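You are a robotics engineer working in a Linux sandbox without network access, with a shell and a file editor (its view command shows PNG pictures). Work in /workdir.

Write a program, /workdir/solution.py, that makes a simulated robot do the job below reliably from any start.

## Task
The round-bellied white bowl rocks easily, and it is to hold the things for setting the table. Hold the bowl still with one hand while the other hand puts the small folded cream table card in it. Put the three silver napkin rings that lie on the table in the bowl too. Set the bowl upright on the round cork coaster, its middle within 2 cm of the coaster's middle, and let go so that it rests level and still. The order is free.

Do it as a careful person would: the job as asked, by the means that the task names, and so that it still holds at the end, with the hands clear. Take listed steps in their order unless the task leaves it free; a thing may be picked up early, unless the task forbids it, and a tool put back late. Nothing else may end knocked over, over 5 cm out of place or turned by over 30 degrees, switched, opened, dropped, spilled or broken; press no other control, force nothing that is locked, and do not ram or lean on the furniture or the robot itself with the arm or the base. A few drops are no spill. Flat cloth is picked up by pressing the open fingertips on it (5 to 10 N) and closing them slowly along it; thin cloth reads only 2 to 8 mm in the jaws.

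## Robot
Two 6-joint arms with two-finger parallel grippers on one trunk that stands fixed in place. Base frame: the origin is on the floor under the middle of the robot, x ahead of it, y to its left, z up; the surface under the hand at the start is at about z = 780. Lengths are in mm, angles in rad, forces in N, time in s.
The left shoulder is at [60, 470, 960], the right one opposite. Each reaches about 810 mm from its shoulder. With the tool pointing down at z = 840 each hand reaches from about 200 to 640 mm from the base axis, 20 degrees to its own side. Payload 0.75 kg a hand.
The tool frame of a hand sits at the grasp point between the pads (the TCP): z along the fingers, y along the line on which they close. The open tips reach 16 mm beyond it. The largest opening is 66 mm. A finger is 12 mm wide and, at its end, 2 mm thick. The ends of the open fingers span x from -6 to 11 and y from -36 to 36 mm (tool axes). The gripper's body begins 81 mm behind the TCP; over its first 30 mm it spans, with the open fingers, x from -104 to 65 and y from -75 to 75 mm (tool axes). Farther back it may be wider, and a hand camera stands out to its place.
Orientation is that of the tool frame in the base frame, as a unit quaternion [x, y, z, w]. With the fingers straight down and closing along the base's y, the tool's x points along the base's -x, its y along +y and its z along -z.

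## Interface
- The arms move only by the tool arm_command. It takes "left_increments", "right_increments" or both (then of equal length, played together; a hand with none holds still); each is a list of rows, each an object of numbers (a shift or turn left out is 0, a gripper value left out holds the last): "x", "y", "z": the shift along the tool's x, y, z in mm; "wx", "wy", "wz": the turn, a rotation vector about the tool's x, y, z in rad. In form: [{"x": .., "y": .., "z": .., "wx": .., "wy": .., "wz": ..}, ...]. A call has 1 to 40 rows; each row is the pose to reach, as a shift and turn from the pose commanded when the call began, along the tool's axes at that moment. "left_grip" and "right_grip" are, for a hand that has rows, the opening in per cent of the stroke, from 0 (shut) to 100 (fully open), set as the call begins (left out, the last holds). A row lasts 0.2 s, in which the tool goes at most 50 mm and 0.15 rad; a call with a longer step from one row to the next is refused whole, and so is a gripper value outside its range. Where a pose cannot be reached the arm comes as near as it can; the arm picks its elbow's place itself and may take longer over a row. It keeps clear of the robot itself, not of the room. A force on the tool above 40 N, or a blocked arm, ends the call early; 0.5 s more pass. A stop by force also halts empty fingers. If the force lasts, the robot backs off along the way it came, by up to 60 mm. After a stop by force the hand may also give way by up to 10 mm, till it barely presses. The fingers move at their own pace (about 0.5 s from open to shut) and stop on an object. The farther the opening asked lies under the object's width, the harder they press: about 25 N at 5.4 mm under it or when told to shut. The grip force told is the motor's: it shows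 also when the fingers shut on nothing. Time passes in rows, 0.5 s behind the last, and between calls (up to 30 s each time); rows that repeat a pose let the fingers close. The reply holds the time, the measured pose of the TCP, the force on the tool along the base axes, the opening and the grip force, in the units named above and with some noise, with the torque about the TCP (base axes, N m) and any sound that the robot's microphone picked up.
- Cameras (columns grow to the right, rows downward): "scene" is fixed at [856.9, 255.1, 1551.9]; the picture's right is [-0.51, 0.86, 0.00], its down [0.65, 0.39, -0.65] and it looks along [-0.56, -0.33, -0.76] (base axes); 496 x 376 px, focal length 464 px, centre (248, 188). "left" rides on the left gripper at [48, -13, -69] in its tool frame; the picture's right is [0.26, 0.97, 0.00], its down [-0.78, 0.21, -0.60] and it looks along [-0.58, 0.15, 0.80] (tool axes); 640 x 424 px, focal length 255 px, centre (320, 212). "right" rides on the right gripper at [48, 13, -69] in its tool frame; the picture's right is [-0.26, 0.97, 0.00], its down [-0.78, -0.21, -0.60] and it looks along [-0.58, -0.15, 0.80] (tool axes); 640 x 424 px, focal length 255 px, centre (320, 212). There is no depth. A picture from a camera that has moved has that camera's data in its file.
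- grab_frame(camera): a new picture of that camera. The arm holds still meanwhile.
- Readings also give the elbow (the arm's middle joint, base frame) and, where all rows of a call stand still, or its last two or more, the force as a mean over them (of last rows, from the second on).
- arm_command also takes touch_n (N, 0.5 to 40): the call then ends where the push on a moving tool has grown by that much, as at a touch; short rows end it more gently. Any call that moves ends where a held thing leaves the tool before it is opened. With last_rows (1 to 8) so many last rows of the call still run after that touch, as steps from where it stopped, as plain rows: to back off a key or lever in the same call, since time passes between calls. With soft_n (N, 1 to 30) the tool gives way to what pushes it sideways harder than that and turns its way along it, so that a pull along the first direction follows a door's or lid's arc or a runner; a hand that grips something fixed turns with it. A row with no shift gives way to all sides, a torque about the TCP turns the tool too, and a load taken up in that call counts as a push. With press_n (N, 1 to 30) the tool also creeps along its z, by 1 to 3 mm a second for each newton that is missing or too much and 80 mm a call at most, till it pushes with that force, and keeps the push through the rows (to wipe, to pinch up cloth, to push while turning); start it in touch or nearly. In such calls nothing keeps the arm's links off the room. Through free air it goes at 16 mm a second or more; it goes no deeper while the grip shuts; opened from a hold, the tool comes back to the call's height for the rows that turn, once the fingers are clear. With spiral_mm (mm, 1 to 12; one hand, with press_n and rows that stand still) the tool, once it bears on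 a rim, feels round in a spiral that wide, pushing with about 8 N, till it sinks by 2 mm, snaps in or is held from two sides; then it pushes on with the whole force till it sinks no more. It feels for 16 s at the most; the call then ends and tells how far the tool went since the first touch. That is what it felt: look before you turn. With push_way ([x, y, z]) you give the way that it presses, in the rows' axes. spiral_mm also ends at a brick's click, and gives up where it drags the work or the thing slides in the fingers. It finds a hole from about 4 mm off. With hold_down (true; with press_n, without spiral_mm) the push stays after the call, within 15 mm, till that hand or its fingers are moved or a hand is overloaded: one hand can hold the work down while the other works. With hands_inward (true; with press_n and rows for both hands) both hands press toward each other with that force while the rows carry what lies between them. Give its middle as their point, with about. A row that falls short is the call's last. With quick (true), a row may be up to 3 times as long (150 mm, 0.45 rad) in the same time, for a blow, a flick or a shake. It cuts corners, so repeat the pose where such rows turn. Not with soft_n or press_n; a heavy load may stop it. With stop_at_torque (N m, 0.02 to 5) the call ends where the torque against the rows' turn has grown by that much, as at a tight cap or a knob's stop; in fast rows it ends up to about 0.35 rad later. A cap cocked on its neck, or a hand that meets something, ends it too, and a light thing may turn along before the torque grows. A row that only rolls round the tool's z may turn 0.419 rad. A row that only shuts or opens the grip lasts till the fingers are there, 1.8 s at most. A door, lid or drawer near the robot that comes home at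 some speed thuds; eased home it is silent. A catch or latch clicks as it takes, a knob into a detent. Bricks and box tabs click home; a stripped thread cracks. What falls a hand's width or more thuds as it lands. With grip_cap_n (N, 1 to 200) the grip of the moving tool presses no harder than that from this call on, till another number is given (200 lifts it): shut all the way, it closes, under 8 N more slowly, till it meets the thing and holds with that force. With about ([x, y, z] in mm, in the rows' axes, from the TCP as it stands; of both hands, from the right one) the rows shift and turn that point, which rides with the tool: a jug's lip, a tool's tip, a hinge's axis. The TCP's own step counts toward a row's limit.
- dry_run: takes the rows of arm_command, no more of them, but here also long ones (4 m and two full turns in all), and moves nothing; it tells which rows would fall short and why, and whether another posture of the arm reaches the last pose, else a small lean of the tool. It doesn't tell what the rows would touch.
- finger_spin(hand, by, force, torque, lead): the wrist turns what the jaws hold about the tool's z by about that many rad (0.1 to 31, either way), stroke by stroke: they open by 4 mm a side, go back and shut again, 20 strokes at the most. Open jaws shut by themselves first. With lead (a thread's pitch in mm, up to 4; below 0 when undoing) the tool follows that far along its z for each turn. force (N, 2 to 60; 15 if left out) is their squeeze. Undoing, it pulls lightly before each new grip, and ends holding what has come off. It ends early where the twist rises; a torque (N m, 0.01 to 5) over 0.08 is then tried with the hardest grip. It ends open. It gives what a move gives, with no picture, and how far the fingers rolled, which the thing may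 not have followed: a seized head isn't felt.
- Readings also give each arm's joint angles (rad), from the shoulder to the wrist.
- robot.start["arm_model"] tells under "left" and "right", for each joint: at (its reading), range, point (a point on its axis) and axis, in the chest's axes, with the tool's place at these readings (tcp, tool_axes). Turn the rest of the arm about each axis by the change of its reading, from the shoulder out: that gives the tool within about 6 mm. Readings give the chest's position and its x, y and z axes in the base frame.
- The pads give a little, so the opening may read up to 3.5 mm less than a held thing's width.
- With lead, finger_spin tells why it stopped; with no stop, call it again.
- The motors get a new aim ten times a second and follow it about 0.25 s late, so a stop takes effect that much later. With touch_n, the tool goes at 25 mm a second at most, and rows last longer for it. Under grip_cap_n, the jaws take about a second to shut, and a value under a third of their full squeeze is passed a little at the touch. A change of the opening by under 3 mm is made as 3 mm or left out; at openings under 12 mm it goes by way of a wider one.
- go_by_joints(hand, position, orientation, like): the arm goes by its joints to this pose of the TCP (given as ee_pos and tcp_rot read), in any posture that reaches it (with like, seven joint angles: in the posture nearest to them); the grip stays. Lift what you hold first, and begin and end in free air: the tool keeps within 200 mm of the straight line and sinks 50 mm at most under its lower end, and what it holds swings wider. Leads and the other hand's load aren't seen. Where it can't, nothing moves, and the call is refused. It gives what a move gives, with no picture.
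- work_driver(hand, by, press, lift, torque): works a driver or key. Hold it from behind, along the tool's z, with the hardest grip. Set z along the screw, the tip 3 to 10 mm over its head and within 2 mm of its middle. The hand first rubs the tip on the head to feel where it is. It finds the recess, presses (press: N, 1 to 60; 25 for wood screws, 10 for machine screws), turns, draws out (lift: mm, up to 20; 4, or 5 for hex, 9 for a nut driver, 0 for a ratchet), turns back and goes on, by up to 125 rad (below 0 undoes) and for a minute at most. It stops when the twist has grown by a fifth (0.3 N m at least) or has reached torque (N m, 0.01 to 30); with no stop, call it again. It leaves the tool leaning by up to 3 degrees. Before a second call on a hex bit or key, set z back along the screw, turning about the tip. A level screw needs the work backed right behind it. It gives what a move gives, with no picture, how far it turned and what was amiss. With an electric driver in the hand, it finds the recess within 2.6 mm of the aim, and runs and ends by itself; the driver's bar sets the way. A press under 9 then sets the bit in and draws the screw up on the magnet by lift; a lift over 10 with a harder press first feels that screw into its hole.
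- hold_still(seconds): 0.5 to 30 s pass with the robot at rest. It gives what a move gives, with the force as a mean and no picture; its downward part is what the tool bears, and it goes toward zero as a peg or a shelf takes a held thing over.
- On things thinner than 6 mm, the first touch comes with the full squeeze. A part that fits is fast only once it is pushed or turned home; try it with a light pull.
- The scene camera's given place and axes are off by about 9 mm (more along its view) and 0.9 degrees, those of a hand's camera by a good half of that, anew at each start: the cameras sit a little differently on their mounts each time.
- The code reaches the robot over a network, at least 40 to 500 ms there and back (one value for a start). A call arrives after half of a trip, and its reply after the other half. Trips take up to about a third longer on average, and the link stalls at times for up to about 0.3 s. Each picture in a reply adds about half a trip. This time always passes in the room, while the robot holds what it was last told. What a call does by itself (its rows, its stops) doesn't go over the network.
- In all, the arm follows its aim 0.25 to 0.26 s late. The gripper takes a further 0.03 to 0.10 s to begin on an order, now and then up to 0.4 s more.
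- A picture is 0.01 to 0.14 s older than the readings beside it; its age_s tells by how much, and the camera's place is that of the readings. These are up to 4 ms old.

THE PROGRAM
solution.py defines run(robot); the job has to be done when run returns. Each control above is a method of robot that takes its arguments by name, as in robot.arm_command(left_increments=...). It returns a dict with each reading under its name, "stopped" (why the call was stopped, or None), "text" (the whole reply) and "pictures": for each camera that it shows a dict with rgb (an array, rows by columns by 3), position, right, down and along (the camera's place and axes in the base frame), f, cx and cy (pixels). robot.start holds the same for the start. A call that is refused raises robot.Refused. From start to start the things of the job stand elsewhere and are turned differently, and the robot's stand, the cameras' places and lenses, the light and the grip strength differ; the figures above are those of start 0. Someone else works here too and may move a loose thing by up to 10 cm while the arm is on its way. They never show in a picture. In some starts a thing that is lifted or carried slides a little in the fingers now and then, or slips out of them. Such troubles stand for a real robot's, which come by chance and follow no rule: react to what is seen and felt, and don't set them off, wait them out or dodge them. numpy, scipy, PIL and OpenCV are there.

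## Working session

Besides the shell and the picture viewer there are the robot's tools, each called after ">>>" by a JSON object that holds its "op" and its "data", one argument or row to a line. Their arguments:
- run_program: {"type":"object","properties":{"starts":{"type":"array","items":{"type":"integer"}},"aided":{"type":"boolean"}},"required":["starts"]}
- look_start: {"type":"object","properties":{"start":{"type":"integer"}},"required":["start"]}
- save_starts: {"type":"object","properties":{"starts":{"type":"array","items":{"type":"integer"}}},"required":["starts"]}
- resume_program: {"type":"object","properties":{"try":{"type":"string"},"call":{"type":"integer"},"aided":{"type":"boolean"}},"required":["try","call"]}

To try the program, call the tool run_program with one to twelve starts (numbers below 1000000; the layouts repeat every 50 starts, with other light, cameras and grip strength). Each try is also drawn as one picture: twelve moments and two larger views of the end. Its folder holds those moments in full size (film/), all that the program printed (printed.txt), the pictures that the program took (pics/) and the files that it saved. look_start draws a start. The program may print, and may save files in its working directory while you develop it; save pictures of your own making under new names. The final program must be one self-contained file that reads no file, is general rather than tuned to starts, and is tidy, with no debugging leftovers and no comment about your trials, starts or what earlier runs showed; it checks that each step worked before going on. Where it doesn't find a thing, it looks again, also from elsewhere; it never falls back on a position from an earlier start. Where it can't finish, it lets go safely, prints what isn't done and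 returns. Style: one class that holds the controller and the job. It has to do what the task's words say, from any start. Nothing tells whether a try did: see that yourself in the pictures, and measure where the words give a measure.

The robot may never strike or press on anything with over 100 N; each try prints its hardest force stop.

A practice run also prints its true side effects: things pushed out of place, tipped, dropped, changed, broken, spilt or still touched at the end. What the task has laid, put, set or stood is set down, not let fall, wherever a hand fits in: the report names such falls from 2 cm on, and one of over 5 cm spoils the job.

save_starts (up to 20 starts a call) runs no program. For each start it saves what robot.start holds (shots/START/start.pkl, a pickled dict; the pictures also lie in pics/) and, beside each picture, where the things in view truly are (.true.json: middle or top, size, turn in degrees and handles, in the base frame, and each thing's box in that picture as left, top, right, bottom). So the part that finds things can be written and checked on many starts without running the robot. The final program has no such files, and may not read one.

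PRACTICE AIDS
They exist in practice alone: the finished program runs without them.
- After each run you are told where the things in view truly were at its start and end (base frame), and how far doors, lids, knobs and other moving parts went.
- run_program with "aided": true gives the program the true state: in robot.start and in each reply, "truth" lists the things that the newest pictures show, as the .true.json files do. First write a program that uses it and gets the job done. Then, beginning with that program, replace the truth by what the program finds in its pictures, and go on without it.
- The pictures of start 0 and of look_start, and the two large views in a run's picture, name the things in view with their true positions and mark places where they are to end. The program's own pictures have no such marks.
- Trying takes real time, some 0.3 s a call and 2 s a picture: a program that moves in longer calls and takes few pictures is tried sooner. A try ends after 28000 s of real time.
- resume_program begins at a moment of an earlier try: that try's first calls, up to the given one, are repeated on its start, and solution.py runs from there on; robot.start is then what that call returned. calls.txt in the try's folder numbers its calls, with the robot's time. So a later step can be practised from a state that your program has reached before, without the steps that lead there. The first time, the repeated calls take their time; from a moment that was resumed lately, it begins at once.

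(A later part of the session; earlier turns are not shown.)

```bash
cd /workdir && cat sol/c_vision.py
```

```text
# ---------------------------------------------------------------- pictures

def make_view(picture):
    """A picture's camera with three channels: brightness, red over blue, and green tinge."""
    rgb = np.asarray(picture["rgb"], np.float32)
    red, green, blue = np.log(cv2.GaussianBlur(rgb, (0, 0), 0.7) + 10).transpose(2, 0, 1)
    tinge = cv2.GaussianBlur(green - 0.6 * red - 0.4 * blue, (0, 0), 1.0)
    return SimpleNamespace(
        place=np.array(picture["position"], float),
        axes=np.array([picture["right"], picture["down"], picture["along"]], float).T,
        focal=picture["f"], centre=np.array([picture["cx"], picture["cy"]]),
        pixels=np.dstack([(red + green + blue) / 3, red - blue, tinge,
                          cv2.dilate(rgb[..., 0], np.ones((3, 3))) < 252]).astype(np.float32))


def project(view, points):
    """Pixel positions of points, and the pixels per mm there."""
    local = (points - view.place) @ view.axes
    scale = view.focal / np.maximum(local[..., 2:], 1.0)
    return local[..., :2] * scale + view.centre, scale


def sample(view, uv):
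    """The channels at pixel positions; NaN outside the picture and where it is masked."""
    flat = np.clip(uv, -9, 9999).astype(np.float32).reshape(-1, uv.shape[-2], 2)
    parts = [cv2.remap(view.pixels, flat[i:i + 30000], None, cv2.INTER_LINEAR,
                       borderValue=(np.nan,) * 4) for i in range(0, len(flat), 30000)]
    values = np.concatenate(parts).reshape(uv.shape[:-1] + (4,))
    return SimpleNamespace(bright=values[..., 0], warm=values[..., 1], green=values[..., 2],
                           unclipped=values[..., 3])


def mask(view, points, margin=2):
    """Blank out the convex hull of points."""
    cover = np.zeros(view.pixels.shape[:2], np.uint8)
    uv = np.clip(project(view, points)[0], -9999, 9999)
    cv2.fillConvexPoly(cover, cv2.convexHull(uv.astype(np.int32)), 1)
    view.pixels[cv2.dilate(cover, np.ones((2 * margin + 1,) * 2, np.uint8)) > 0] = np.nan


def table_colour(view):
    """The channels' usual values on the bare table."""
    top = sample(view, project(view, grid(np.arange(270, 600, 8), np.arange(-440, 440, 8), [TABLE]))[0])
    wood = top.warm > np.nanpercentile(top.warm, 70) - 0.15
    clear = wood & (top.unclipped >= np.percentile(top.unclipped[wood], 95))
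    return SimpleNamespace(bright=np.median(top.bright[wood]), warm=np.median(top.warm[clear]),
                           green=np.median(top.green[clear]))


def trace(view, points, tangents):
    """An outline in the picture: pixel positions, outward normals and pixels per mm."""
    uv, scale = project(view, points)
    along = project(view, points + 0.5 * tangents)[0] - uv
    along /= np.linalg.norm(along, axis=-1, keepdims=True) + 1e-9
    return uv, along[..., ::-1] * [-1, 1], scale


# Each of these tells how well a pixel fits a thing's outline: 1 or more is a clear fit.

def finger_edge(view, uv, out, scale):
    return (sample(view, uv - 1.2 * out).bright - sample(view, uv + 1.2 * out).bright) / 0.4


def ring_edge(view, uv, out, scale):
    """The ring's polished lip is a thin colourless line between reflections of the table."""
    step = np.maximum(2.0, 1.7 * scale) * out
    inner, a, b, c, outer = (sample(view, uv + k * step) for k in (-1, -0.3, 0, 0.3, 1))
    return (np.minimum(inner.warm, outer.warm) - (a.warm + 2 * b.warm + c.warm) / 4) / 0.08


def far_ring_edge(view, uv, out, scale):
    """From afar a ring is a dark hole with a lighter lip."""
    inner, lip, outer = (sample(view, uv + k * scale * out) for k in (-7, 0, 12))
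    dark = (np.minimum(lip.bright, outer.bright + 0.15) - inner.bright) / 0.25
    grey = (np.minimum(inner.warm, outer.warm + 0.03) - lip.warm) / 0.08
    wood = (outer.green > view.table.green - 0.05) & (outer.bright > view.table.bright - 0.8)
    return (np.clip(dark, -1, 1) + np.clip(grey, -1, 1)) / 2 * wood


def bowl_edge(view, uv, out, scale):
    """The bowl's lip is white, and whiter than whatever lies behind it."""
    inner, outer = sample(view, uv - 1.5 * out), sample(view, uv + 1.5 * out)
    step = np.maximum(outer.warm - inner.warm, 0) + 0.5 * (inner.bright - outer.bright)
    return step / 0.2 * (inner.bright > view.table.bright - 0.6) * (inner.warm < view.table.warm - 0.1)


def coaster_edge(view, uv, out, scale):
    """Cork is more orange than the table all the way in, and speckled."""
    step = np.maximum(1.5, 1.5 * scale) * out
    inner, outer = ([sample(view, uv + side * k * step) for k in (1, 2, 3)] for side in (-1, 1))
    rise = np.min([pixel.warm for pixel in inner], 0) - np.max([pixel.warm for pixel in outer], 0)
    rise = 0.5 * rise + 0.5 * (inner[0].warm - outer[0].warm)
    return rise / 0.13 * (inner[1].green > view.table.green - 0.05) * (inner[1].warm > view.table.warm + 0.08)


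def card_edge(view, uv, out, scale):
    """The card is a shade greener than the table, and its edges are sharp."""
    inner, outer = sample(view, uv - 1.7 * out), sample(view, uv + 1.7 * out)
    behind = np.where(outer.unclipped > 0.5, outer.green, view.table.green)
    tinge = (inner.green - behind) / 0.04 * inner.unclipped
    sharp = (abs(inner.bright - outer.bright) + abs(inner.warm - outer.warm)) / 0.25
    return (0.7 * np.clip(tinge, 0, 2) + 0.5 * np.minimum(sharp, 1)) * like_paper(view, inner)


def like_paper(view, pixel):
    return ((pixel.green > view.table.green + 0.012) & (pixel.bright > view.table.bright - 0.8)
            & (pixel.warm < view.table.warm + 0.15))


def paper_near(view, places):
    """Whether there is any card colour at a card's height over each place."""
    core = places[:, None] + np.outer((25, 35, 45), UP)
    return like_paper(view, sample(view, project(view, core)[0])).any(1)


def card_outline(view, place, corners, count=8):
    """The parts of the card's edges that have card on one side only in this view."""
    leaves = project(view, place + corners)[0].astype(np.float32)[LEAVES]

    def covered(pixel):
        return any(cv2.pointPolygonTest(leaf, tuple(pixel.tolist()), False) > 0 for leaf in leaves)

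    points, tangents = [], []
    for a, b in (0, 1), (1, 2), (2, 3), (3, 0), (1, 4), (4, 5), (5, 0):
        along = (corners[b] - corners[a]) / np.linalg.norm(corners[b] - corners[a])
        line = corners[a] + np.linspace(0.1, 0.9, count)[:, None] * (corners[b] - corners[a])
        for point, pixel, out in zip(line, *trace(view, place + line, along)[:2]):
            side = covered(pixel - 2 * out) - covered(pixel + 2 * out)
            if side:
                points.append(point)
                tangents.append(side * along)
    return np.array(points).reshape(-1, 3), np.array(tangents).reshape(-1, 3)


def rate(view, outline, edge, places):
    """How much of an outline shows at each of the places (0 to 1)."""
    points, tangents = outline
    fits = edge(view, *trace(view, places[:, None] + points, tangents))
    seen = np.isfinite(fits).sum(1)
    return np.clip(np.nan_to_num(fits), 0, 1).sum(1) / np.maximum(seen, 0.5 * len(points))


def peaks(places, scores, count, spacing):
    """Indices of the best places, no two of them nearer than spacing."""
    scores, best = scores.copy(), []
    while len(best) < count and scores.max(initial=0) > 0:
        best.append(scores.argmax())
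        scores[apart(places, places[best[-1]]) < spacing] = 0
    return best


def refine(view, outline, edge, place, start, slack):
    """Shift and turn an outline from start onto the picture's edges; slack is its spread about place.

    Gives the new place, the turn, the share of the outline seen and the share of that which fits.
    """
    points, tangents = outline
    middle = points.mean(0)
    change, slack = np.r_[start - place, 0, 0, 0], np.asarray(slack, float)

    def placed(by, local=points):
        return place + middle + by[:3] + (local - middle) @ turn(by[3:]).T

    for reach in (8, 6, 4, 3, 2):
        uv, out, scale = trace(view, placed(change), tangents @ turn(change[3:]).T)
        steps = np.arange(-reach, reach + 0.1, 0.5)
        fits = edge(view, uv[:, None] + steps[:, None] * out[:, None], out[:, None], scale[:, None])
        seen = np.isfinite(fits[:, len(steps) // 2])
        fits = np.nan_to_num(fits, nan=-1)
        best = fits.argmax(1)
        found = (fits.max(1) > 0.3) & (best > 0) & (best < len(steps) - 1)
        goals = uv + steps[best, None] * out
        for _ in range(3):
            now = project(view, placed(change))[0]
            errors = ((goals - now) * out).sum(1)
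            slopes = np.stack([((project(view, placed(change + nudge))[0] - now) * out).sum(1) / nudge.sum()
                               for nudge in np.diag([0.1] * 3 + [0.001] * 3)], 1)
            weights = found / (1 + (errors / max(0.8, reach / 4)) ** 2) ** 2
            change += np.linalg.solve(slopes.T @ (slopes * weights[:, None]) + np.diag(slack ** -2),
                                      slopes.T @ (weights * errors) - change / slack ** 2)
    good = np.clip(fits.max(1), 0, 1) * (found & (abs(errors) < 1.2))
    return SimpleNamespace(place=placed(change, np.zeros(3)), turn=turn(change[3:]), seen=seen.mean(),
                           quality=good.sum() / max(seen.sum(), 0.25 * len(seen)))


def outline_of(view, thing):
    """What to look for: a thing's outline about its place, and the test for its edge."""
    if thing.kind == "card":
        return card_outline(view, thing.place, card_corners(thing.stance) @ thing.axes.T), card_edge
    if thing.kind == "bowl":
        return circle(BOWL_RADIUS - 0.5, BOWL_HEIGHT - 1), bowl_edge
    if thing.kind == "coaster":
        points, tangents = circle(COASTER_RADIUS, 0, 48)
        points[points @ (view.place - thing.place) < 0, 2] = COASTER_HEIGHT
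        return (points, tangents), coaster_edge
    points, tangents = circle(RING_RADIUS - 2, RING_HEIGHT, 48)
    return (points @ thing.axes.T, tangents @ thing.axes.T), ring_edge


def lying_ring_among(view, places):
    """A ring on its side mirrors the room, so it shows as a patch greyer than the wood all round it."""
    inner, outer = (sample(view, project(view, places[:, None] + RING_RADIUS * UP + offsets)[0]).warm
                    for offsets in (patch(0 * UP, 20, 4), circle(38, 0, 24)[0]))
    wood = np.minimum(np.percentile(np.nan_to_num(outer), 10, axis=1, keepdims=True), view.table.warm + 0.05)
    scores = (inner < wood - 0.06).mean(1)
    best = (scores > scores.max() - 0.03) & (apart(places, places[scores.argmax()]) < RING_RADIUS)
    return SimpleNamespace(place=places[best].mean(0), axes=np.eye(3), seen=1.0, quality=scores.max())


def seek(view, thing, reach, spin=0.0, allowed=None):
    """The best fit for a thing within reach of its place and spin of its turn, or None."""
    scale = project(view, thing.place + 30 * UP)[1][0]
    heights = (-18, -9, 0, 9, 18) if thing.kind == "bowl" and reach > 20 else (-8, 0, 8)
    places = patch(thing.place, reach, np.clip(1.6 / scale, 1.2, 3.0), heights)
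    if allowed is not None:
        places = places[allowed(places)]
    if thing.kind == "card" and reach > 50 and len(places):
        places = places[paper_near(view, places)]
    if not len(places):
        return None
    if thing.kind == "ring" and thing.stance == LYING:
        return lying_ring_among(view, places[places[:, 2] == thing.place[2]])
    turns = [turn(angle * UP) @ thing.axes for angle in np.linspace(-spin, spin, int(spin / (5 * DEG)) + 1)]
    scores = []
    for axes in turns:
        (points, tangents), edge = outline_of(view, moved(thing, axes=axes))
        scores.append(rate(view, (points[::2], tangents[::2]), edge, places))
    scores, fits = np.array(scores), []
    tilt = 0.02 if thing.kind == "ring" or reach < 20 else 0.05
    slack = [reach / 3] * 2 + [min(reach / 3, 12), tilt, tilt, 0.1 if spin else 0.001]
    for i in peaks(places, scores.max(0), 4, 8):
        guess = moved(thing, places[i], turns[scores[:, i].argmax()])
        fit = refine(view, *outline_of(view, guess), thing.place, guess.place, slack)
        fit.axes = fit.turn @ guess.axes
        fits.append(fit)
    return max(fits, key=lambda fit: fit.quality * min(fit.seen + 0.3, 1), default=None)


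def shows_ring(view, place):
    """Whether a ring's edges break up the smooth inside of the bowl at a place."""
    uv, scale = project(view, patch(place, 20, 2))
    edges = np.max([abs(sample(view, uv + 2 * scale * way).bright + sample(view, uv - 2 * scale * way).bright
                        - 2 * sample(view, uv).bright) for way in np.eye(2)], 0)
    return (edges > 0.15).sum() > 0.2 * max(np.isfinite(edges).sum(), 0.3 * len(edges))


def card_offset(view, bowl):
    """Where in the bowl's mouth it is cream rather than white or silver, from its middle; or None."""
    offsets = patch(0 * UP, BOWL_RADIUS - 7, 3)
    inside = sample(view, project(view, bowl.place + BOWL_HEIGHT * UP + offsets)[0])
    cream = inside.green - view.table.green + 0.2 * (inside.warm - view.table.warm)
    enough = (cream > 0.012).sum() > 0.1 * max(np.isfinite(cream).sum(), 0.3 * len(cream))
    return offsets[cream > 0.012].mean(0) if enough else None


def shows_card(view, bowl):
    """Whether the card shows well inside the bowl."""
    offset = card_offset(view, bowl)
    return offset is not None and apart(offset, 0) < BOWL_RADIUS / 2


def coaster_under(view, bowl):
    """The coaster's place, from the part of its edge that shows under the bowl, or None."""
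    mask(view, carried(frame_of(bowl), body(bowl)), 3)
    coaster = make_thing("coaster", on_table(bowl.place))
    places = patch(coaster.place, 50, 1.5)
    scores = rate(view, *outline_of(view, coaster), places)
    return places[scores.argmax()] if scores.max() > 0.22 else None
```

```bash
cd /workdir && sed -n 1,400p sol/d_job.py
```

```text
# ---------------------------------------------------------------- the robot and the job

class BowlFiller:
    """Runs both arms and does the job. A step that doesn't work out raises RuntimeError."""

    def __init__(self, robot):
        self.robot, self.reading = robot, robot.start
        self.left, self.right = self.hands = [
            SimpleNamespace(name=name, shoulder=shoulder, aim=self.read(name), lean=np.zeros(3), rise=0.0,
                            mount=(np.zeros(3), np.eye(3)), load=None, grasp=None, width=0.0, view=None)
            for name, shoulder in SHOULDER.items()]
        self.bowl = self.coaster = self.card = self.station = self.scene = None
        self.loose = []  # rings and card that are not in the bowl yet
        self.lost = []  # those that are nowhere to be seen
        self.slots = list(RING_SLOTS)  # those still free
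        self.placed = self.finished = False  # the bowl was set on the coaster, and seen to stand there
        self.setbacks = 0  # mishaps since the last step that worked
        self.random = np.random.default_rng(0)

    # ------------------------------------------------------------ moving

    def read(self, name):
        return pose(self.reading[name + "_ee_pos"], Rotation.from_quat(self.reading[name + "_tcp_rot"]).as_matrix())

    def opening(self, hand):
        return self.reading[hand.name + "_opening"]

    def where(self, hand):
        """The hand's pose: its reading, put right by the lean and height that its camera has shown."""
        read = self.read(hand.name)
        return pose(read[:3, 3] + hand.rise * UP, turn(hand.lean) @ read[:3, :3])

    def roll(self, hand, frames):
        """How far tool poses are turned from the arm's own plane."""
        return wrap(lean_and_yaw(frames[..., :3, :3])[1] - bearing(frames[..., :3, 3] - hand.shoulder))

    def stretch(self, hand, frames):
        return np.linalg.norm(backed(frames, WRIST)[..., :3, 3] - hand.shoulder, axis=-1)

    def bend(self, hand, frames):
        """The angle by which the fingers point below the forearm."""
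        wrist = backed(frames, WRIST)[..., :3, 3] - hand.shoulder
        forearm = (np.arctan2(wrist[..., 2], apart(wrist, 0))
                   - np.arccos(np.minimum(self.stretch(hand, frames) / ARM, 1)))
        fingers = frames[..., :3, 2]
        return wrap(forearm - np.arctan2(fingers[..., 2], (fingers * heading(bearing(wrist))).sum(-1)))

    def way(self, hand, start, end, step=35.0, angle=0.1):
        """Poses from start to end that don't wind up the wrist."""
        ends = np.array([start, end])
        leans = lean_and_yaw(ends[:, :3, :3])[0]
        yaws = bearing(ends[:, :3, 3] - hand.shoulder) + self.roll(hand, ends)
        swing = np.hypot(np.linalg.norm(leans[1] - leans[0]), yaws[1] - yaws[0])
        count = int(max(np.linalg.norm(end[:3, 3] - start[:3, 3]) / step, swing / angle)) + 1
        places, leans, yaws = (np.linspace(a, b, count + 1)[1:] for a, b in (ends[:, :3, 3], leans, yaws))
        return pose(places, turn(leans) @ pointing_down(yaws))

    def command(self, hand, frames, grip=None, **options):
        """Send a hand through poses, given as its readings are, and check that all went well."""
        if grip is not None:
            options[hand.name + "_grip"] = grip
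        for first in range(0, len(frames), 40):
            part = frames[first:first + 40]
            options[hand.name + "_increments"] = [
                dict(zip(("x", "y", "z", "wx", "wy", "wz"), map(float, (*step[:3, 3], *turn_of(step[:3, :3])))))
                for step in np.linalg.inv(hand.aim) @ part]
            self.reading = self.robot.arm_command(**options)
            hand.aim = part[-1]
            trouble = self.reading["stopped"] or ("out of reach" if "out of reach" in self.reading["text"] else None)
            if trouble:
                hand.aim = self.read(hand.name)
            for each in self.hands:
                if each.load is not None:
                    self.check_load(each, each is hand and "left the tool" in str(trouble))
            if trouble:
                raise RuntimeError(f"the {hand.name} hand stopped: {trouble}")

    def check_load(self, hand, gone):
        """Notice a load that has left the fingers, or a bowl that has slid until they hold only its lip."""
        thing, gone = hand.load, gone or not self.holds(hand)
        slid = thing is self.bowl and self.opening(hand) < LIP_OPENING <= hand.width
        hand.width = self.opening(hand)
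        if gone or slid:
            below = self.where(hand) @ np.linalg.inv(hand.grasp)
            thing.place, thing.axes, thing.sure = on_table(below[:3, 3]), turn(bearing(below[:3, 0]) * UP), False
            thing.may_lie = thing is not self.bowl
            hand.load, hand.grasp = None if gone else thing, backed(hand.grasp, LIP_SLIDE)
            if gone and not self.loose:  # the full bowl has dropped, and the card on top may have jumped out
                self.loose = [self.card]
                self.card.place, self.card.sure = thing.place, False
            raise RuntimeError(f"the {thing.kind} {'slipped out of' if gone else 'slid in'} the {hand.name} hand")

    def move(self, hand, goal, step=35.0, corrections=0, grip=None):
        """Go straight to a pose, or through a stack of them. Each correction adds what the soft arm trails by."""
        goals = pose(goal[..., :3, 3] - hand.rise * UP, turn(-hand.lean) @ goal[..., :3, :3]).reshape(-1, 4, 4)
        pace = (min(step, 25), 0.08) if hand.load is not None else (step, 0.11)
        for attempt in range(max(corrections, 1)):
            aims, read = goals[-1:] if attempt else goals, self.read(hand.name)
            if attempt and np.linalg.norm(read[:3, 3] - goals[-1, :3, 3]) < 2.5:
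                break
            if corrections:
                trail = np.clip(hand.aim[:3, 3] - read[:3, 3], -25, 25)
                aims = pose(aims[:, :3, 3] + trail, hand.aim[:3, :3] @ read[:3, :3].T @ aims[:, :3, :3])
            wrists = backed(aims, WRIST)[:, :3, 3] - hand.shoulder
            aims = shifted(aims, wrists * np.minimum((ARM - 9) / self.stretch(hand, aims) - 1, 0)[:, None])
            legs = [self.way(hand, start, end, *pace) for start, end in zip([hand.aim, *aims], aims)]
            self.command(hand, np.concatenate([*legs, aims[-1:]]), grip)

    def set_grip(self, hand, grip, force=200):
        """Open or shut the fingers, and stand still until they are there."""
        self.command(hand, np.array([hand.aim] * 5), grip, grip_cap_n=force)

    def holds(self, hand):
        low, high = handling(hand.load).holding
        return low < self.opening(hand) < high

    # ------------------------------------------------------------ planning

    def obstacles(self, but=()):
        return [thing for thing in (self.bowl, self.coaster, *self.loose) if not any(thing is other for other in but)]

    def room(self, hand, frames, opening, but=()):
        """The clearance of a hand and its load in each of the poses."""
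        shape = hand_points(opening)
        points = carried(frames, shape)
        x, y, z = np.moveaxis(points, -1, 0)
        back = max([DECOR_EDGE] + [thing.place[0] + 45 for thing in self.loose])
        gaps = [z[:, shape[:, 2] < -20] - TABLE, np.maximum(x - PLATFORM_EDGE, z - PLATFORM_TOP),
                np.maximum(back - x, z - DECOR_TOP)]
        if hand.load is not None:
            points = np.hstack([points, carried(frames @ np.linalg.inv(hand.grasp), body(hand.load))])
        gaps += [gap(thing, points) for thing in self.obstacles([*but, hand.load])]
        return np.hstack(gaps).min(1)

    def strain(self, hand, frames, opening, but=()):
        """What speaks against each of the poses and the way into it; infinite where it can't be done."""
        stretch, roll = self.stretch(hand, frames), abs(self.roll(hand, frames))
        able = ((stretch < FULL_REACH) & (roll < ROLL_LIMIT) & (self.bend(hand, frames) > LEAST_BEND)
                & (self.bend(hand, backed(frames, 115)) < MOST_BEND))
        strain = np.full(len(frames), np.inf)
        if able.any():
            room = np.min([self.room(hand, backed(frames[able], by), opening, but) for by in (0, 35, 75)], 0)
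            strain[able] = np.where(room > 2, 2.0 * np.maximum(25 - room, 0), np.inf)
        strain += self.random.uniform(0, 6 * self.setbacks, len(frames))  # after a mishap, try another way
        return strain + 0.6 * np.maximum(stretch - EASY_REACH, 0) + 0.08 * roll / DEG

    def within_reach(self, hand, target, anchor, axes):
        """The pose that puts anchor (tool frame) on target, leaning no more than the reach demands."""
        outward = bearing(target - hand.shoulder)
        for angle in np.arange(0, 50, 2) * DEG:
            leant = leaning(outward, -angle) @ axes
            frame = pose(target - leant @ anchor, leant)
            if self.stretch(hand, frame) < EASY_REACH + 5:
                break
        return frame

    def at_height(self, hand, frame, height):
        """A pose lifted to a height, and drawn in as far as the reach demands."""
        frame = shifted(frame, (height - frame[2, 3]) * UP)
        inward = -heading(bearing(frame[:3, 3] - hand.shoulder))
        return shifted(frame, max(self.stretch(hand, frame) - FULL_REACH + 8, 0) * inward)

    def travel(self, hand, goal, grip=None):
        """Go up, across at the lowest clear height, and down to a pose."""
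        start = self.where(hand)
        needed = 10 if hand.load is not None else 25
        lowest = min(start[2, 3], goal[2, 3])
        for height in np.arange(lowest, 1060, 15):
            high = [self.at_height(hand, frame, max(height, frame[2, 3])) for frame in (start, goal)]
            frames = shifted(self.way(hand, *high, 15.0), -SAG * UP)
            if self.room(hand, frames, self.opening(hand) if grip is None else 66).min() > needed:
                break
        if high[0][2, 3] > start[2, 3] + 3:
            self.move(hand, high[0])
        self.move(hand, high[1], grip=grip)
        if high[1][2, 3] > goal[2, 3] + 3:
            self.move(hand, goal)

    def park(self, hand):
        place = np.array([290, 0.9 * hand.shoulder[1], 1000])
        if np.linalg.norm(self.where(hand)[:3, 3] - place) > 40:
            self.travel(hand, pose(place, pointing_down(bearing(place - hand.shoulder))))

    def make_way_for(self, hand):
        for other in self.hands:
            if other is not hand and other.load is None:
                self.park(other)

    # ------------------------------------------------------------ looking

    def picture(self, camera):
        return self.robot.grab_frame(camera=camera)["pictures"][camera]

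    def calibrate(self, hand):
        """Find how the camera really sits on the hand from where it sees the fingertips."""
        view, tool = make_view(self.picture(hand.name)), self.read(hand.name)
        outline = [part @ tool[:3, :3].T for part in finger_outline(self.opening(hand))]
        places = patch(tool[:3, 3], 14, 1, np.arange(-16, 17, 2))
        best = places[rate(view, outline, finger_edge, places).argmax()]
        fit = refine(view, outline, finger_edge, best, best, [6, 6, 6, 0.008, 0.008, 0.008])
        if fit.quality < 0.7:
            return False
        shift = tool[:3, 3] + fit.turn.T @ (view.place - fit.place) - view.place
        hand.mount = view.axes.T @ shift, view.axes.T @ fit.turn.T @ view.axes
        return True

    def hand_view(self, hand):
        """A picture from a hand, with its fingers and its load blanked out."""
        view, tool = make_view(self.picture(hand.name)), self.where(hand)
        view.place, view.axes = view.place + view.axes @ hand.mount[0] + hand.rise * UP, view.axes @ hand.mount[1]
        self.tilt_view(view, tool[:3, 3], hand.lean)
        for side in (-1, 1):
            mask(view, carried(tool, finger_points(self.opening(hand), side)))
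        view.table = table_colour(view)
        if hand.load is not None:
            for part in card_corners(hand.load.stance)[LEAVES] if hand.load is self.card else [body(hand.load)]:
                mask(view, carried(tool @ np.linalg.inv(hand.grasp), part), 4)
        hand.view = view
        return view

    @staticmethod
    def tilt_view(view, pivot, lean):
        view.place, view.axes = pivot + turn(lean) @ (view.place - pivot), turn(lean) @ view.axes

    def adopt(self, hand, view, thing, fit):
        """Take over a fit. Things stand level on the table, so any tilt or height in it is the hand's."""
        lean, tcp = np.cross(fit.axes[:, 2], UP), self.where(hand)[:3, 3]
        place = tcp + turn(lean) @ (fit.place - tcp)
        rise = thing.place[2] - place[2]
        self.tilt_view(view, tcp, lean)
        view.place = view.place + rise * UP
        hand.lean, hand.rise = hand.lean + lean, hand.rise + rise
        if thing is self.bowl and apart(thing.place, self.coaster.place) < COASTER_RADIUS:  # one covers the other
            self.coaster.place = on_table(self.coaster.place + place - thing.place)
        thing.place, thing.axes = place + rise * UP, turn(bearing(fit.axes[:, 0]) * UP)

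    def spot(self, view, thing, reach, spin, least, guess=None):
        """A convincing fit of a thing near its place, not on top of another thing, or None."""
        others = [other for other in self.obstacles([thing, self.coaster, self.left.load]) if other.sure]

        def allowed(places):
            inside = (places[:, :2] > TABLE_CORNERS[0]) & (places[:, :2] < TABLE_CORNERS[1])
            free = [gap(other, places) > 10 for other in others if thing.kind != "coaster"]
            return np.all([inside.all(1), *free], 0)

        fit = seek(view, guess or thing, reach, spin, allowed)
        bar = (PLAUSIBLE if thing.sure and reach <= 40 else CONVINCING)[thing.kind]
        return fit if fit and fit.quality > bar and fit.seen > least and allowed(fit.place[None])[0] else None

    def sight(self, hand, thing, reach):
        """Look whether a thing is within reach of where it should be, and note its exact place."""
        view = self.hand_view(hand)
        spin = 10 * DEG * (thing.kind == "card")
        fit = self.spot(view, thing, reach, spin, 0.4 if thing.kind in ("ring", "card") else 0.18)
        clear = thing is self.bowl and hand.load is None and (self.card.sure or not self.loose)
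        if fit is None or (clear and fit.quality < CLEAR_RIM):
            return False
        self.adopt(hand, view, thing, fit)
        return True

    def check(self, hand, thing, reach):
        """Sight a thing, or give up the step."""
        if not self.sight(hand, thing, reach):
            thing.sure = False
            raise RuntimeError(f"the {thing.kind} is not where it was")

    def scene_places(self, kind, count):
        """Where the scene camera shows things of a kind, the likeliest first, with their scores."""
        view = self.scene
        (x0, y0), (x1, y1) = TABLE_CORNERS
        step = 2.5 if kind == "ring" else 4
        places = grid(np.arange(x0, x1, step), np.arange(y0, y1, step), [TABLE])
        if kind in ("ring", "card"):
            places = places[apart(places, self.bowl.place) > BOWL_RADIUS + 15]
        if kind == "card":
            places = places[paper_near(view, places)]
            if not len(places):
                return []
            outlines = [card_outline(view, np.array([380, 80, TABLE]), card_corners(STANDING) @ turn(yaw * UP).T, 5)
                        for yaw in np.arange(0, 180, 10) * DEG]
            scores = np.max([rate(view, outline, card_edge, places) for outline in outlines], 0)
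        else:
            outline, edge = {"bowl": (circle(BOWL_RADIUS, BOWL_HEIGHT - 2, 48), bowl_edge),
                             "coaster": (circle(COASTER_RADIUS, COASTER_HEIGHT, 36), coaster_edge),
                             "ring": (circle(RING_RADIUS - 1.5, RING_HEIGHT, 20), far_ring_edge)}[kind]
            scores = rate(view, outline, edge, places)
        return [(places[i], scores[i]) for i in peaks(places, scores, count, 36 if kind == "ring" else 70)]

    def scene_view(self, picture=None):
        """Take over a picture of the scene camera, or a new one with the arms out of the way."""
        if picture is None:
            for hand in self.hands:
                self.park(hand)
            picture = self.picture("scene")
        self.scene = make_view(picture)
        self.scene.table = table_colour(self.scene)

    def hand_for(self, place):
        return min(self.hands, key=lambda hand: apart(place, hand.shoulder))

    def look_round(self, thing, place, twist=0.0):
        """Search for a thing from above a place; other things in view are noted too."""
        hand = {"bowl": self.right, "coaster": self.right, "card": self.left}.get(thing.kind, self.hand_for(place))
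        if apart(place, hand.shoulder) > 720 or hand.load is not None:
            hand = self.hand_for(place)
        self.make_way_for(hand)
        axes = pointing_down(bearing(place - hand.shoulder) + twist)
        self.travel(hand, self.within_reach(hand, place + 25 * UP, [-40, 0, 185], axes), grip=100)
        view, fits = self.hand_view(hand), []
        if thing.kind in ("ring", "card") and self.bowl.sure:  # what is in the bowl doesn't count
            mask(view, carried(frame_of(self.bowl), body(self.bowl)))
        for stance, doubt in enumerate(DOUBTS[thing.kind] if thing.may_lie else [0]):
            spin = (np.pi / 2 if stance == STANDING else np.pi) * (thing.kind == "card")
            guess = make_thing(thing.kind, place, bearing(thing.axes[:, 0]), stance)
            near = thing.kind == "ring" and self.spot(view, thing, 50, spin, 0.5, guess)  # rings look alike
            fit = near or self.spot(view, thing, 135, spin, 0.5, guess)
            if fit is not None:
                fits.append((fit.quality - doubt, stance, fit))
        if not fits:
            return False
        _, thing.stance, fit = max(fits, key=lambda entry: entry[0])
        self.adopt(hand, view, thing, fit)
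        thing.sure = True
        for other in self.obstacles():
            if not other.sure and apart(other.place, place) < 200:
                fit = self.spot(view, other, 45, np.pi / 2 * (other.kind == "card"), 0.85)
                if fit is not None:
                    self.adopt(hand, view, other, fit)
                    other.sure = True
        return True

    def find(self, thing):
        """Look for a thing at its last place, then where the scene camera suggests, then all over."""
        last = thing.place
        if self.look_round(thing, last) or self.look_round(thing, last, 70 * DEG):
            return True
        self.scene_view()
        known = [other for other in self.obstacles([thing]) if other.sure]
        hints = [place for place, _ in self.scene_places(thing.kind, 5)
                 if all(apart(place, other.place) > 50 for other in known)]
        sweep = grid([320, 500], np.arange(-420, 421, 168), [TABLE])
        sweep = sweep[np.argsort(apart(sweep, last))]
        return any(self.look_round(thing, place) for place in [*hints[:3], *sweep])

    def survey(self):
        """Find everything roughly in the scene camera's first picture."""
        self.scene_view(self.robot.start["pictures"]["scene"])

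        def things(kind, count):  # the search for one that doesn't show begins in the middle of the table
            places = [place for place, _ in self.scene_places(kind, count)]
            places += [on_table(np.mean(TABLE_CORNERS, 0))] * (count - len(places))
            return [make_thing(kind, place) for place in places]

        (self.bowl,) = things("bowl", 1)
        (self.coaster,), (self.card,) = things("coaster", 1), things("card", 1)
        self.loose = things("ring", 3) + [self.card]

    # ------------------------------------------------------------ handling

    def ring_drop(self, hand, grasp):
        """The best free slot for a ring in this grasp: the slot, the tool's axes and the lean that is amiss."""
        pitch, options = np.arcsin(-grasp[2, 0]), []
        for slot in self.slots[:1] if len(self.slots) == len(RING_SLOTS) else self.slots:
            side = slot.side + bearing(self.bowl.axes[:, 0])
            inward = abs(wrap(side - bearing(self.bowl.place - hand.shoulder))) > 80 * DEG
            wanted = pitch - slot.lean if inward else pitch + slot.lean
            used = np.clip(wanted, 0, slot.lean)
            options.append((slot, pointing_down(side + np.pi * inward) @ pitched(used), abs(wanted - used)))
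        return min(options, key=lambda option: option[2])

    def best_grip(self, thing, shift=0.0):
        """The hand, the pose in the thing's frame and the strain of the easiest way to take a thing."""
        frames, dislike = grips(thing)
        poses = shifted(frame_of(thing) @ frames, shift)
        if thing is self.bowl and len(self.slots) < len(RING_SLOTS):  # keep away from the leaning rings
            sides = bearing(frames[:, :3, 3]) / DEG
            dislike = np.where((sides < 5) & (sides > -155), abs(sides), np.inf)
        options = []
        for hand in {"bowl": [self.right], "card": [self.left]}.get(thing.kind, self.hands):
            costs = dislike + self.strain(hand, poses, handling(thing).wide * 0.66, [thing])
            for i in np.flatnonzero(np.isfinite(costs)) if thing.kind == "ring" else ():
                slot, _, amiss = self.ring_drop(hand, frames[i])
                costs[i] += 0.5 * min(amiss, slot.slack) / DEG + 25 * (amiss > slot.slack)
            options.append((hand, frames[costs.argmin()], costs.min()))
        return min(options, key=lambda option: option[2])

    def take(self, thing):
        """Close in on a thing, looking on the way, and grip it."""
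        hand, grasp, strain = self.best_grip(thing)
        if not np.isfinite(strain):
            thing.sure = False
            raise RuntimeError(f"no hand can get at the {thing.kind}")
        self.make_way_for(hand)
        self.travel(hand, backed(frame_of(thing) @ grasp, 115), grip=handling(thing).wide)
        self.move(hand, backed(frame_of(thing) @ grasp, 80))
        self.check(hand, thing, 35)
        self.move(hand, backed(frame_of(thing) @ grasp, 35), 15, 1)
        self.check(hand, thing, 15)
```

```bash
cd /workdir && sed -n 400,790p sol/d_job.py; cat dev/x_rim.py
```

```text
        self.check(hand, thing, 15)
        self.move(hand, frame_of(thing) @ grasp, 10, 2)
        self.set_grip(hand, 0, 3 if thing.kind == "card" else 200)
        grasp = np.linalg.inv(frame_of(thing)) @ self.where(hand)
        if thing.kind != "bowl" and thing.stance == STANDING:  # the fingers have centred it
            grasp = shifted(grasp, -grasp[:3, 1] * (grasp[:3, 1] @ (grasp[:3, 3] - 25 * UP)))
        hand.load, hand.grasp, hand.width = thing, grasp, self.opening(hand)
        if not self.holds(hand):
            hand.load, thing.sure = None, False
            raise RuntimeError(f"the {hand.name} hand missed the {thing.kind}")
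        return hand

    def lift(self, hand):
        self.move(hand, shifted(self.where(hand), handling(hand.load).lift * UP), 12)

    def let_go(self, hand, retreat):
        thing, hand.load = hand.load, None
        self.set_grip(hand, handling(thing).loose)
        self.move(hand, shifted(self.where(hand), retreat), 15)

    def set_down(self, hand, frame):
        """Carry the load low to a frame on the table and rest it there, still holding."""
        thing, goal = hand.load, frame @ hand.grasp
        if apart(goal[:3, 3], self.where(hand)[:3, 3]) > 12:
            self.travel(hand, shifted(goal, handling(thing).lift * UP))
        self.move(hand, shifted(goal, 15 * UP), 10)
        self.move(hand, shifted(goal, -2 * UP), 6, 2)
        thing.place, thing.axes = frame[:3, 3], frame[:3, :3]

    def withdraw(self, hand):
        self.let_go(hand, -95 * self.where(hand)[:3, 2])

    def best_push(self, thing):
        """The hand, its first and last pose from the thing's place, and the cost of the most helpful push."""
        points, options = body(thing) @ thing.axes.T, []
        for way in heading(np.arange(0, 360, 15) * DEG):
            end, back = thing.place + NUDGE * way, (points @ way).min()
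            gaps = [gap(other, end + points).min() for other in self.obstacles([thing])]
            hindrance = 2 * apart(end, OPEN_TABLE) + min(self.best_grip(thing, NUDGE * way)[2], 300)
            if min(gaps) < 5 or end[0] < max(PLATFORM_EDGE + 80, min(thing.place[0], PLATFORM_EDGE + 120)):
                hindrance = np.inf
            tips = thing.place + (65 if thing.stance == ON_END else 10) * UP + np.outer([back - 32, back - 10 + NUDGE], way)
            for hand, axes in product(self.hands, pointing_down(bearing(way) + np.array([0, np.pi]))):
                frames = np.array([self.within_reach(hand, tip, [PAD_X, 0, TIP_Z], axes) for tip in tips])
                strain = self.strain(hand, frames[:1], 25)[0] + self.strain(hand, frames[1:], 25, [thing])[0]
                options.append((hand, shifted(frames, -thing.place), hindrance + strain))
        return min(options, key=lambda option: option[2])

    def nudge(self, thing):
        """Push a ring or the card that can't be gripped where it is a little way, with two fingertips."""
        hand, frames, cost = self.best_push(thing)
        thing.sure = np.isfinite(cost)
        if not thing.sure:
            raise RuntimeError(f"no hand can get at the {thing.kind}")
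        self.make_way_for(hand)
        self.travel(hand, backed(shifted(frames[1], thing.place), 115), grip=100)
        self.check(hand, thing, 35)
        first, last = shifted(frames, thing.place)
        stroke = (last - first)[:3, 3]
        thing.place, thing.sure, thing.may_lie = on_table(thing.place + 0.7 * stroke), False, True
        self.move(hand, backed(first, 100), grip=36)
        self.move(hand, backed(first, 20), 15)
        self.move(hand, first, 8, 1)
        self.move(hand, last, 8, 1)
        self.move(hand, shifted(self.where(hand), 12 * UP - 0.2 * stroke), 15)
        self.move(hand, backed(self.where(hand), 90), 15)

    # ------------------------------------------------------------ the job

    def in_the_way(self, thing, station):
        """Whether a thing hinders the bowl on its way to a station, or the hands at work there."""
        track = np.linspace(self.bowl.place, station, 12)
        if gap(thing, track).min() < BOWL_RADIUS + (22 if thing.kind == "ring" else 28):
            return True
        return thing.kind == "card" and (thing.place[1] < station[1] + 100 or apart(thing.place, station) < 135)

    def choose_station(self):
        """Where the bowl is filled: in easy reach of both hands, with the least to clear away."""
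        places = [place for place in [self.bowl.place, *grid(range(350, 401, 10), range(-70, 31, 10), [TABLE])]
                  if 530 < apart(place, self.left.shoulder) < 600 and 340 < place[0] < 405 and place[1] < 31]

        def effort(place):
            clearing = sum((2 if thing.kind == "card" else 1) * self.in_the_way(thing, place) for thing in self.loose)
            return (clearing + 10 * (apart(place, self.coaster.place) < 100) + (place is not self.bowl.place)
                    + apart(place, [360, -15, TABLE]) / 200)

        return min(places, key=effort)

    def put_aside(self, hand):
        """Set a ring or the card down on the nearest free place in easy reach."""
        thing, here = hand.load, self.where(hand)[:3, 3]
        x, y, twist = grid(range(320, 561, 15), range(-260, 341, 15), (-60, 0, 60)).T
        places = np.c_[x, y, 0 * x + TABLE]
        yaws = bearing(places - hand.shoulder) - lean_and_yaw(hand.grasp[:3, :3])[1] + twist * DEG
        frames = pose(places, turn(np.outer(yaws, UP)))
        costs = (self.strain(hand, frames @ hand.grasp, 66) + 0.15 * apart(places, here) + 0.5 * abs(twist)
                 + np.maximum(apart(places, hand.shoulder) - 555, 0))
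        for i in np.argsort(costs)[:np.isfinite(costs).sum()]:
            trial = moved(thing, places[i], frames[i, :3, :3])
            near = [gap(other, carried(frames[i], body(thing))).min() for other in self.obstacles([thing])]
            if min(near) > 35 and not self.in_the_way(trial, self.station):
                self.set_down(hand, frames[i])
                return self.withdraw(hand)
        raise RuntimeError(f"there is no free place for the {thing.kind}")

    def clear_away(self, thing):
        """Move a ring or the card out of the way of the bowl and the hands."""
        hand = self.take(thing)
        self.lift(hand)
        self.put_aside(hand)

    def held_side(self, place):
        """Where the right hand holds the bowl at a station: about opposite the left hand's way in."""
        return bearing(place - self.left.shoulder) - 12 * DEG

    def bring_bowl(self, place):
        """Move the bowl to a place on the table."""
        hand = self.take(self.bowl)
        self.lift(hand)
        empty = len(self.slots) == len(RING_SLOTS)
        yaw = self.held_side(self.station) - empty * bearing(hand.grasp[:3, 3])
        self.set_down(hand, pose(place, turn(yaw * UP)))
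        self.withdraw(hand)

    def work_free(self, thing):
        """Shift a thing that can't be gripped where it is. If the bowl leaves no room for that, it goes first."""
        _, (first, last), cost = self.best_push(thing)
        if not np.isfinite(cost + self.best_grip(thing, (last - first)[:3, 3])[2]):
            places = patch(self.station, 120, 10)
            free = [gap(other, places) > BOWL_RADIUS + (-15 if other is self.coaster else 15)
                    for other in self.obstacles([self.bowl])]
            gaps = gap(thing, places) * np.all([places[:, 0] > PLATFORM_EDGE + 135, *free], 0)
            if gap(thing, self.bowl.place) < min(BOWL_RADIUS + 60, gaps.max() - 25):
                self.bring_bowl(places[gaps.argmax()])
        (self.clear_away if np.isfinite(self.best_grip(thing)[2]) else self.nudge)(thing)

    def slot_place(self, slot):
        return self.bowl.place + slot.radius * heading(slot.side + bearing(self.bowl.axes[:, 0])) + slot.height * UP

    def tick_off(self, thing, slot=None):
        """Strike a thing from the loose ones, and the slot that it fills from the free ones."""
        self.loose = [other for other in self.loose if other is not thing]
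        if slot is not None:
            self.slots.remove(slot)

    def beside_bowl(self, hand, frame, middle):
        """A pose shifted to where the load's middle is over the open table and the bowl shows past it."""
        here, load = self.where(hand)[:3, 3], carried(frame, [middle])[0]
        sides = lean_and_yaw(frame[:3, :3])[1] + np.array([-115, -48, 48, 115]) * DEG
        places = self.bowl.place - 120 * heading(sides)
        frames = shifted(frame, (places - load) * [1, 1, 0])
        costs = (self.strain(hand, frames, 46) + 0.2 * apart(places, here)
                 + np.maximum(PLATFORM_EDGE + 115 - places[:, 0], 0))
        return frames[costs.argmin()]

    def put_ring(self, ring):
        """Take a ring and lower it into a slot in the bowl, or first bring it nearer if it can't lean right."""
        hand = self.take(ring)
        self.lift(hand)
        slot, axes, amiss = self.ring_drop(hand, hand.grasp)
        if amiss > slot.slack + 3 * DEG:
            return self.put_aside(hand)
        outward = self.slot_place(slot) - self.bowl.place - slot.height * UP
        middle = carried(np.linalg.inv(hand.grasp), body(ring)).mean(0)
        axes = self.within_reach(hand, self.bowl.place + outward + 100 * UP, middle, axes)[:3, :3]

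        def over_slot(heights):
            return pose(self.bowl.place + outward + np.multiply.outer(heights, UP) - axes @ middle, axes)

        self.travel(hand, self.beside_bowl(hand, over_slot(BOWL_HEIGHT + 50), middle))
        self.check(hand, self.bowl, 40)
        self.move(hand, over_slot([BOWL_HEIGHT + 50, slot.height + 28]), 18)
        self.check(hand, self.bowl, 20)
        self.move(hand, over_slot(slot.height + 25 * amiss + 4 * (ring.stance == LYING)), 7, 2)
        ring.place, ring.sure = self.bowl.place, False
        self.let_go(hand, 115 * UP - 0.4 * outward)
        self.check(hand, self.bowl, 25)
        if not shows_ring(hand.view, self.slot_place(slot)):
            raise RuntimeError("the ring doesn't show in the bowl")
        self.tick_off(ring, slot)

    def put_card(self, card):
        """The right hand holds the bowl while the left one lays the card in, rolled onto its side."""
        self.take(self.bowl)
        hand = self.take(card)
        self.lift(hand)
        side = bearing(self.bowl.axes[:, 0])
        middle = carried(np.linalg.inv(hand.grasp), [body(card)[:, 2].max() / 2 * UP])[0]
        roll = (-50 if card.stance == LYING and hand.grasp[1, 1] < 0 else 50) * DEG  # the free leaf goes underneath
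        axes = leaning(side + np.pi / 2, roll) @ pointing_down(side) @ pitched(20 * DEG)

        def at(points):
            return pose(self.bowl.place + np.array(points) @ turn(side * UP).T - axes @ middle, axes)

        self.travel(hand, at(CARD_LOOKS[0]))
        sightings = int(self.sight(hand, self.bowl, 40))
        for look in CARD_LOOKS[1:]:
            if sightings < 2:
                self.move(hand, at(look), 12)
                sightings += self.sight(hand, self.bowl, 15 if sightings else 40)
        if not sightings:
            raise RuntimeError("the bowl can't be seen past the card")
        self.move(hand, at(CARD_ENTRY), 16)
        self.move(hand, at(CARD_REST), 10, 2)
        card.place, card.sure = self.bowl.place, False
        self.let_go(hand, -110 * axes[:, 2])
        self.set_grip(hand, 100)
        self.sight(hand, self.bowl, 25)
        if not shows_card(hand.view, self.bowl):
            raise RuntimeError("the card doesn't show in the bowl")
        self.tick_off(card)

    def slide_card_in(self, side):
        """Push a card that has slipped onto the rim towards the middle, with the bowl held still."""
        hand, axes = self.left, pointing_down(side + np.pi) @ pitched(30 * DEG)

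        def at(radius, height):
            tip = self.bowl.place + radius * heading(side) + (BOWL_HEIGHT + height) * UP
            return pose(tip - axes @ [PAD_X, 0, TIP_Z], axes)

        self.card.place = self.bowl.place
        self.take(self.bowl)
        self.travel(hand, at(150, 70), grip=45)
        self.check(hand, self.bowl, 40)
        self.move(hand, at(130, 9), 12, 2)
        self.move(hand, at(50, 9), 6)
        self.move(hand, at(90, 80), 12)

    def set_on_coaster(self):
        """Carry the bowl to the coaster, stopping beside it for a look, and let go."""
        self.park(self.left)
        hand = self.right if self.right.load is not None else self.take(self.bowl)
        self.lift(hand)
        sides = np.arange(-200, 0, 5) * DEG
        turns = turn(np.outer(sides - bearing(hand.grasp[:3, 3]), UP))

        def short_by(distance, height):
            return pose(self.coaster.place + (COASTER_HEIGHT + height) * UP - distance * heading(sides), turns)

        above = handling(self.bowl).lift
        costs = sum(self.strain(hand, frames @ hand.grasp, 30, [self.coaster])
                    for frames in (short_by(0, 0), short_by(55, above)))
        costs += 0.15 * abs(wrap(bearing(turns[..., 0]) - bearing(self.bowl.axes[:, 0]))) / DEG
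        rim = carried(short_by(55, above), body(self.bowl))[..., 0]
        costs += np.maximum(rim.max(1) - DECOR_EDGE + 25, 0) + np.maximum(PLATFORM_EDGE + 25 - rim.min(1), 0)
        best = costs.argmin()
        if not np.isfinite(costs[best]):
            raise RuntimeError("the bowl can't be brought over the coaster")
        for distance, reach in (55, 35), (38, 15):
            self.travel(hand, short_by(distance, above)[best] @ hand.grasp)
            self.check(hand, self.coaster, reach)
        self.set_down(hand, short_by(0, 0)[best])
        self.placed = True
        self.withdraw(hand)

    def inspect(self):
        """Look from the side, where the coaster shows, whether the bowl is on its middle; in doubt, twice."""
        hand, yaws = self.right, np.arange(-180, 180, 15) * DEG
        frames = pose(self.bowl.place + 140 * UP - 125 * heading(yaws), pointing_down(yaws) @ pitched(32 * DEG))
        costs = self.strain(hand, frames, 66) + 0.5 * np.maximum(NEAR_REACH - self.stretch(hand, frames), 0)
        offsets = []
        for i in peaks(frames[:, :3, 3], 1 / (1 + costs), 4, 70):
            self.travel(hand, frames[i], grip=100)
            if self.sight(hand, self.bowl, 40):
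                place = coaster_under(hand.view, self.bowl)
                offsets += [] if place is None else [place - self.bowl.place]
                self.placed = self.coaster.sure = bool(offsets)
            if offsets and (apart(offsets[-1], 0) < CENTRED or len(offsets) == 2):
                break
        if not offsets:
            self.bowl.sure = False
            raise RuntimeError("the bowl doesn't show on the coaster")
        self.coaster.place = on_table(self.bowl.place + np.mean(offsets, 0))
        return apart(self.coaster.place, self.bowl.place) < CENTRED

    def track_down(self, thing):
        """Find a thing whose place is in doubt. What was last near the bowl may be in it or under it."""
        near = apart(thing.place, self.bowl.place) < BOWL_RADIUS + (60 if thing is self.card else 20)
        if thing is self.coaster and near and not self.loose:
            self.bring_bowl(self.station)
        if thing.kind in ("bowl", "coaster"):
            if not self.find(thing):
                raise RuntimeError(f"the {thing.kind} is nowhere to be seen")
            return
        slots = self.slots if near and thing.kind == "ring" else [None]
        if near and self.look_round(self.bowl, self.bowl.place):
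            view = self.right.view
            for slot in slots:
                if shows_ring(view, self.slot_place(slot)) if slot else shows_card(view, self.bowl):
                    return self.tick_off(thing, slot)
            offset = card_offset(view, self.bowl) if thing is self.card else None
            if offset is not None:
                self.slide_card_in(bearing(offset))
                raise RuntimeError("the card had come to rest on the rim")
        if not self.find(thing):
            self.lost.append(thing)
            self.tick_off(thing, slots[0])

    def next_step(self):
        """Do what is due: bowl to the station, rings in, card in, bowl on the coaster."""
        for thing in self.obstacles():
            if not thing.sure:
                self.track_down(thing)
        if not self.loose:
            if not self.placed:
                self.set_on_coaster()
            self.placed = self.finished = self.inspect()
            return
        if self.station is None:
            self.station = self.choose_station()
        if len(self.slots) == len(RING_SLOTS):
            self.bowl.axes = turn(self.held_side(self.station) * UP)
        hindering = [thing for thing in self.loose if self.in_the_way(thing, self.station)]
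        rings = [thing for thing in self.loose if thing.kind == "ring"]
        if apart(self.bowl.place, self.station) > 22:
            if not hindering:
                return self.bring_bowl(self.station)
            step, due = self.clear_away, hindering
        elif rings:
            step, due = self.put_ring, [ring for ring in rings if ring.stance == STANDING] or rings
        else:
            step, due = self.clear_away if hindering else self.put_card, [self.card]
        strains = [self.best_grip(thing)[2] for thing in due]
        (step if np.isfinite(min(strains)) else self.work_free)(due[np.argmin(strains)])

    def free_hands(self):
        """After a mishap: get clear, and put what is still held back where it came from."""
        for hand in self.hands:
            here = self.where(hand)
            if hand.load is None and here[2, 3] < 930:
                self.set_grip(hand, max(self.opening(hand) / 0.66 - 1, 55))
                self.move(hand, backed(here, 95), 15)
            elif hand.load is not None:
                if hand.load is not self.bowl and apart(here[:3, 3], self.bowl.place) < BOWL_RADIUS:
                    self.move(hand, backed(here, 70), 15)
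                home = frame_of(hand.load)
                near = self.coaster.sure and apart(self.bowl.place, self.coaster.place) < BOWL_RADIUS + 20
                if hand.load is self.bowl and near:
                    home[:3, 3] = self.coaster.place + COASTER_HEIGHT * UP  # on its edge the bowl would tip
                    self.placed = not self.loose
                if here[2, 3] > (home @ hand.grasp)[2, 3] + 8:
                    self.set_down(hand, home)
                hand.load.sure = False
                self.withdraw(hand)

    def attempt(self, *steps):
        """Do some steps in turn, and keep count of the mishaps."""
        try:
            for step in steps:
                step()
            self.setbacks = 0
        except (RuntimeError, self.robot.Refused) as trouble:
            print(f"Mishap: {trouble}.")
            self.setbacks += 1

    def get_ready(self):
        self.survey()
        for hand in self.hands:
            if not self.calibrate(hand):
                self.park(hand)
                self.calibrate(hand)

    def get_clear(self):
        for hand in self.hands:
            self.park(hand)

    def run(self):
        """Do the job, trying again after mishaps; end with the hands clear and tell how it went."""
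        self.attempt(self.get_ready)
        for _ in range(MOST_STEPS):
            if self.finished or self.setbacks >= MOST_SETBACKS:
                break
            self.attempt(*[self.free_hands] * bool(self.setbacks), self.next_step)
        for _ in range(MOST_SETBACKS):
            self.attempt(*[self.free_hands] * (not self.finished), self.get_clear)
            if not self.setbacks:
                break
        undone = [f"a {thing.kind} is not in the bowl" for thing in self.loose]
        undone += [f"a {thing.kind} was lost from sight" for thing in self.lost]
        undone += ["the bowl was not seen on the middle of the coaster"] * (not self.finished)
        print(f"Not done: {'; '.join(undone)}." if undone else "Done: the filled bowl stands on the coaster.")


def run(robot):
    BowlFiller(robot).run()
def _cardtruth(j):
    T=j.robot.grab_frame(camera='scene').get('truth') or []
    t=[t for t in T if t['name']=='table card']
    return f"{np.array(t[0]['centre'])} y{t[0]['yaw']:.0f} t{t[0]['tilt']}" if t else 'unseen'
_sl=BowlFiller.slide_card_in
def _sl2(s,side):
    _sl(s,side); s.park(s.left); _print('  pushed',round(side/DEG),_cardtruth(s))
BowlFiller.slide_card_in=_sl2
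def MAIN(s):
    s.bowl=make_thing('bowl',[*BOWL,780]); s.station=s.bowl.place.copy(); s.bowl.axes=turn(s.held_side(s.station)*UP); s.coaster=make_thing('coaster',[*COASTER,780]); s.card=make_thing('card',[*CARD,780]); s.loose=[s.card]; s.slots=[]
    def ready():
        for h in s.hands: s.park(h); s.set_grip(h,100); s.calibrate(h)
    s.get_ready=ready; s.run()
```

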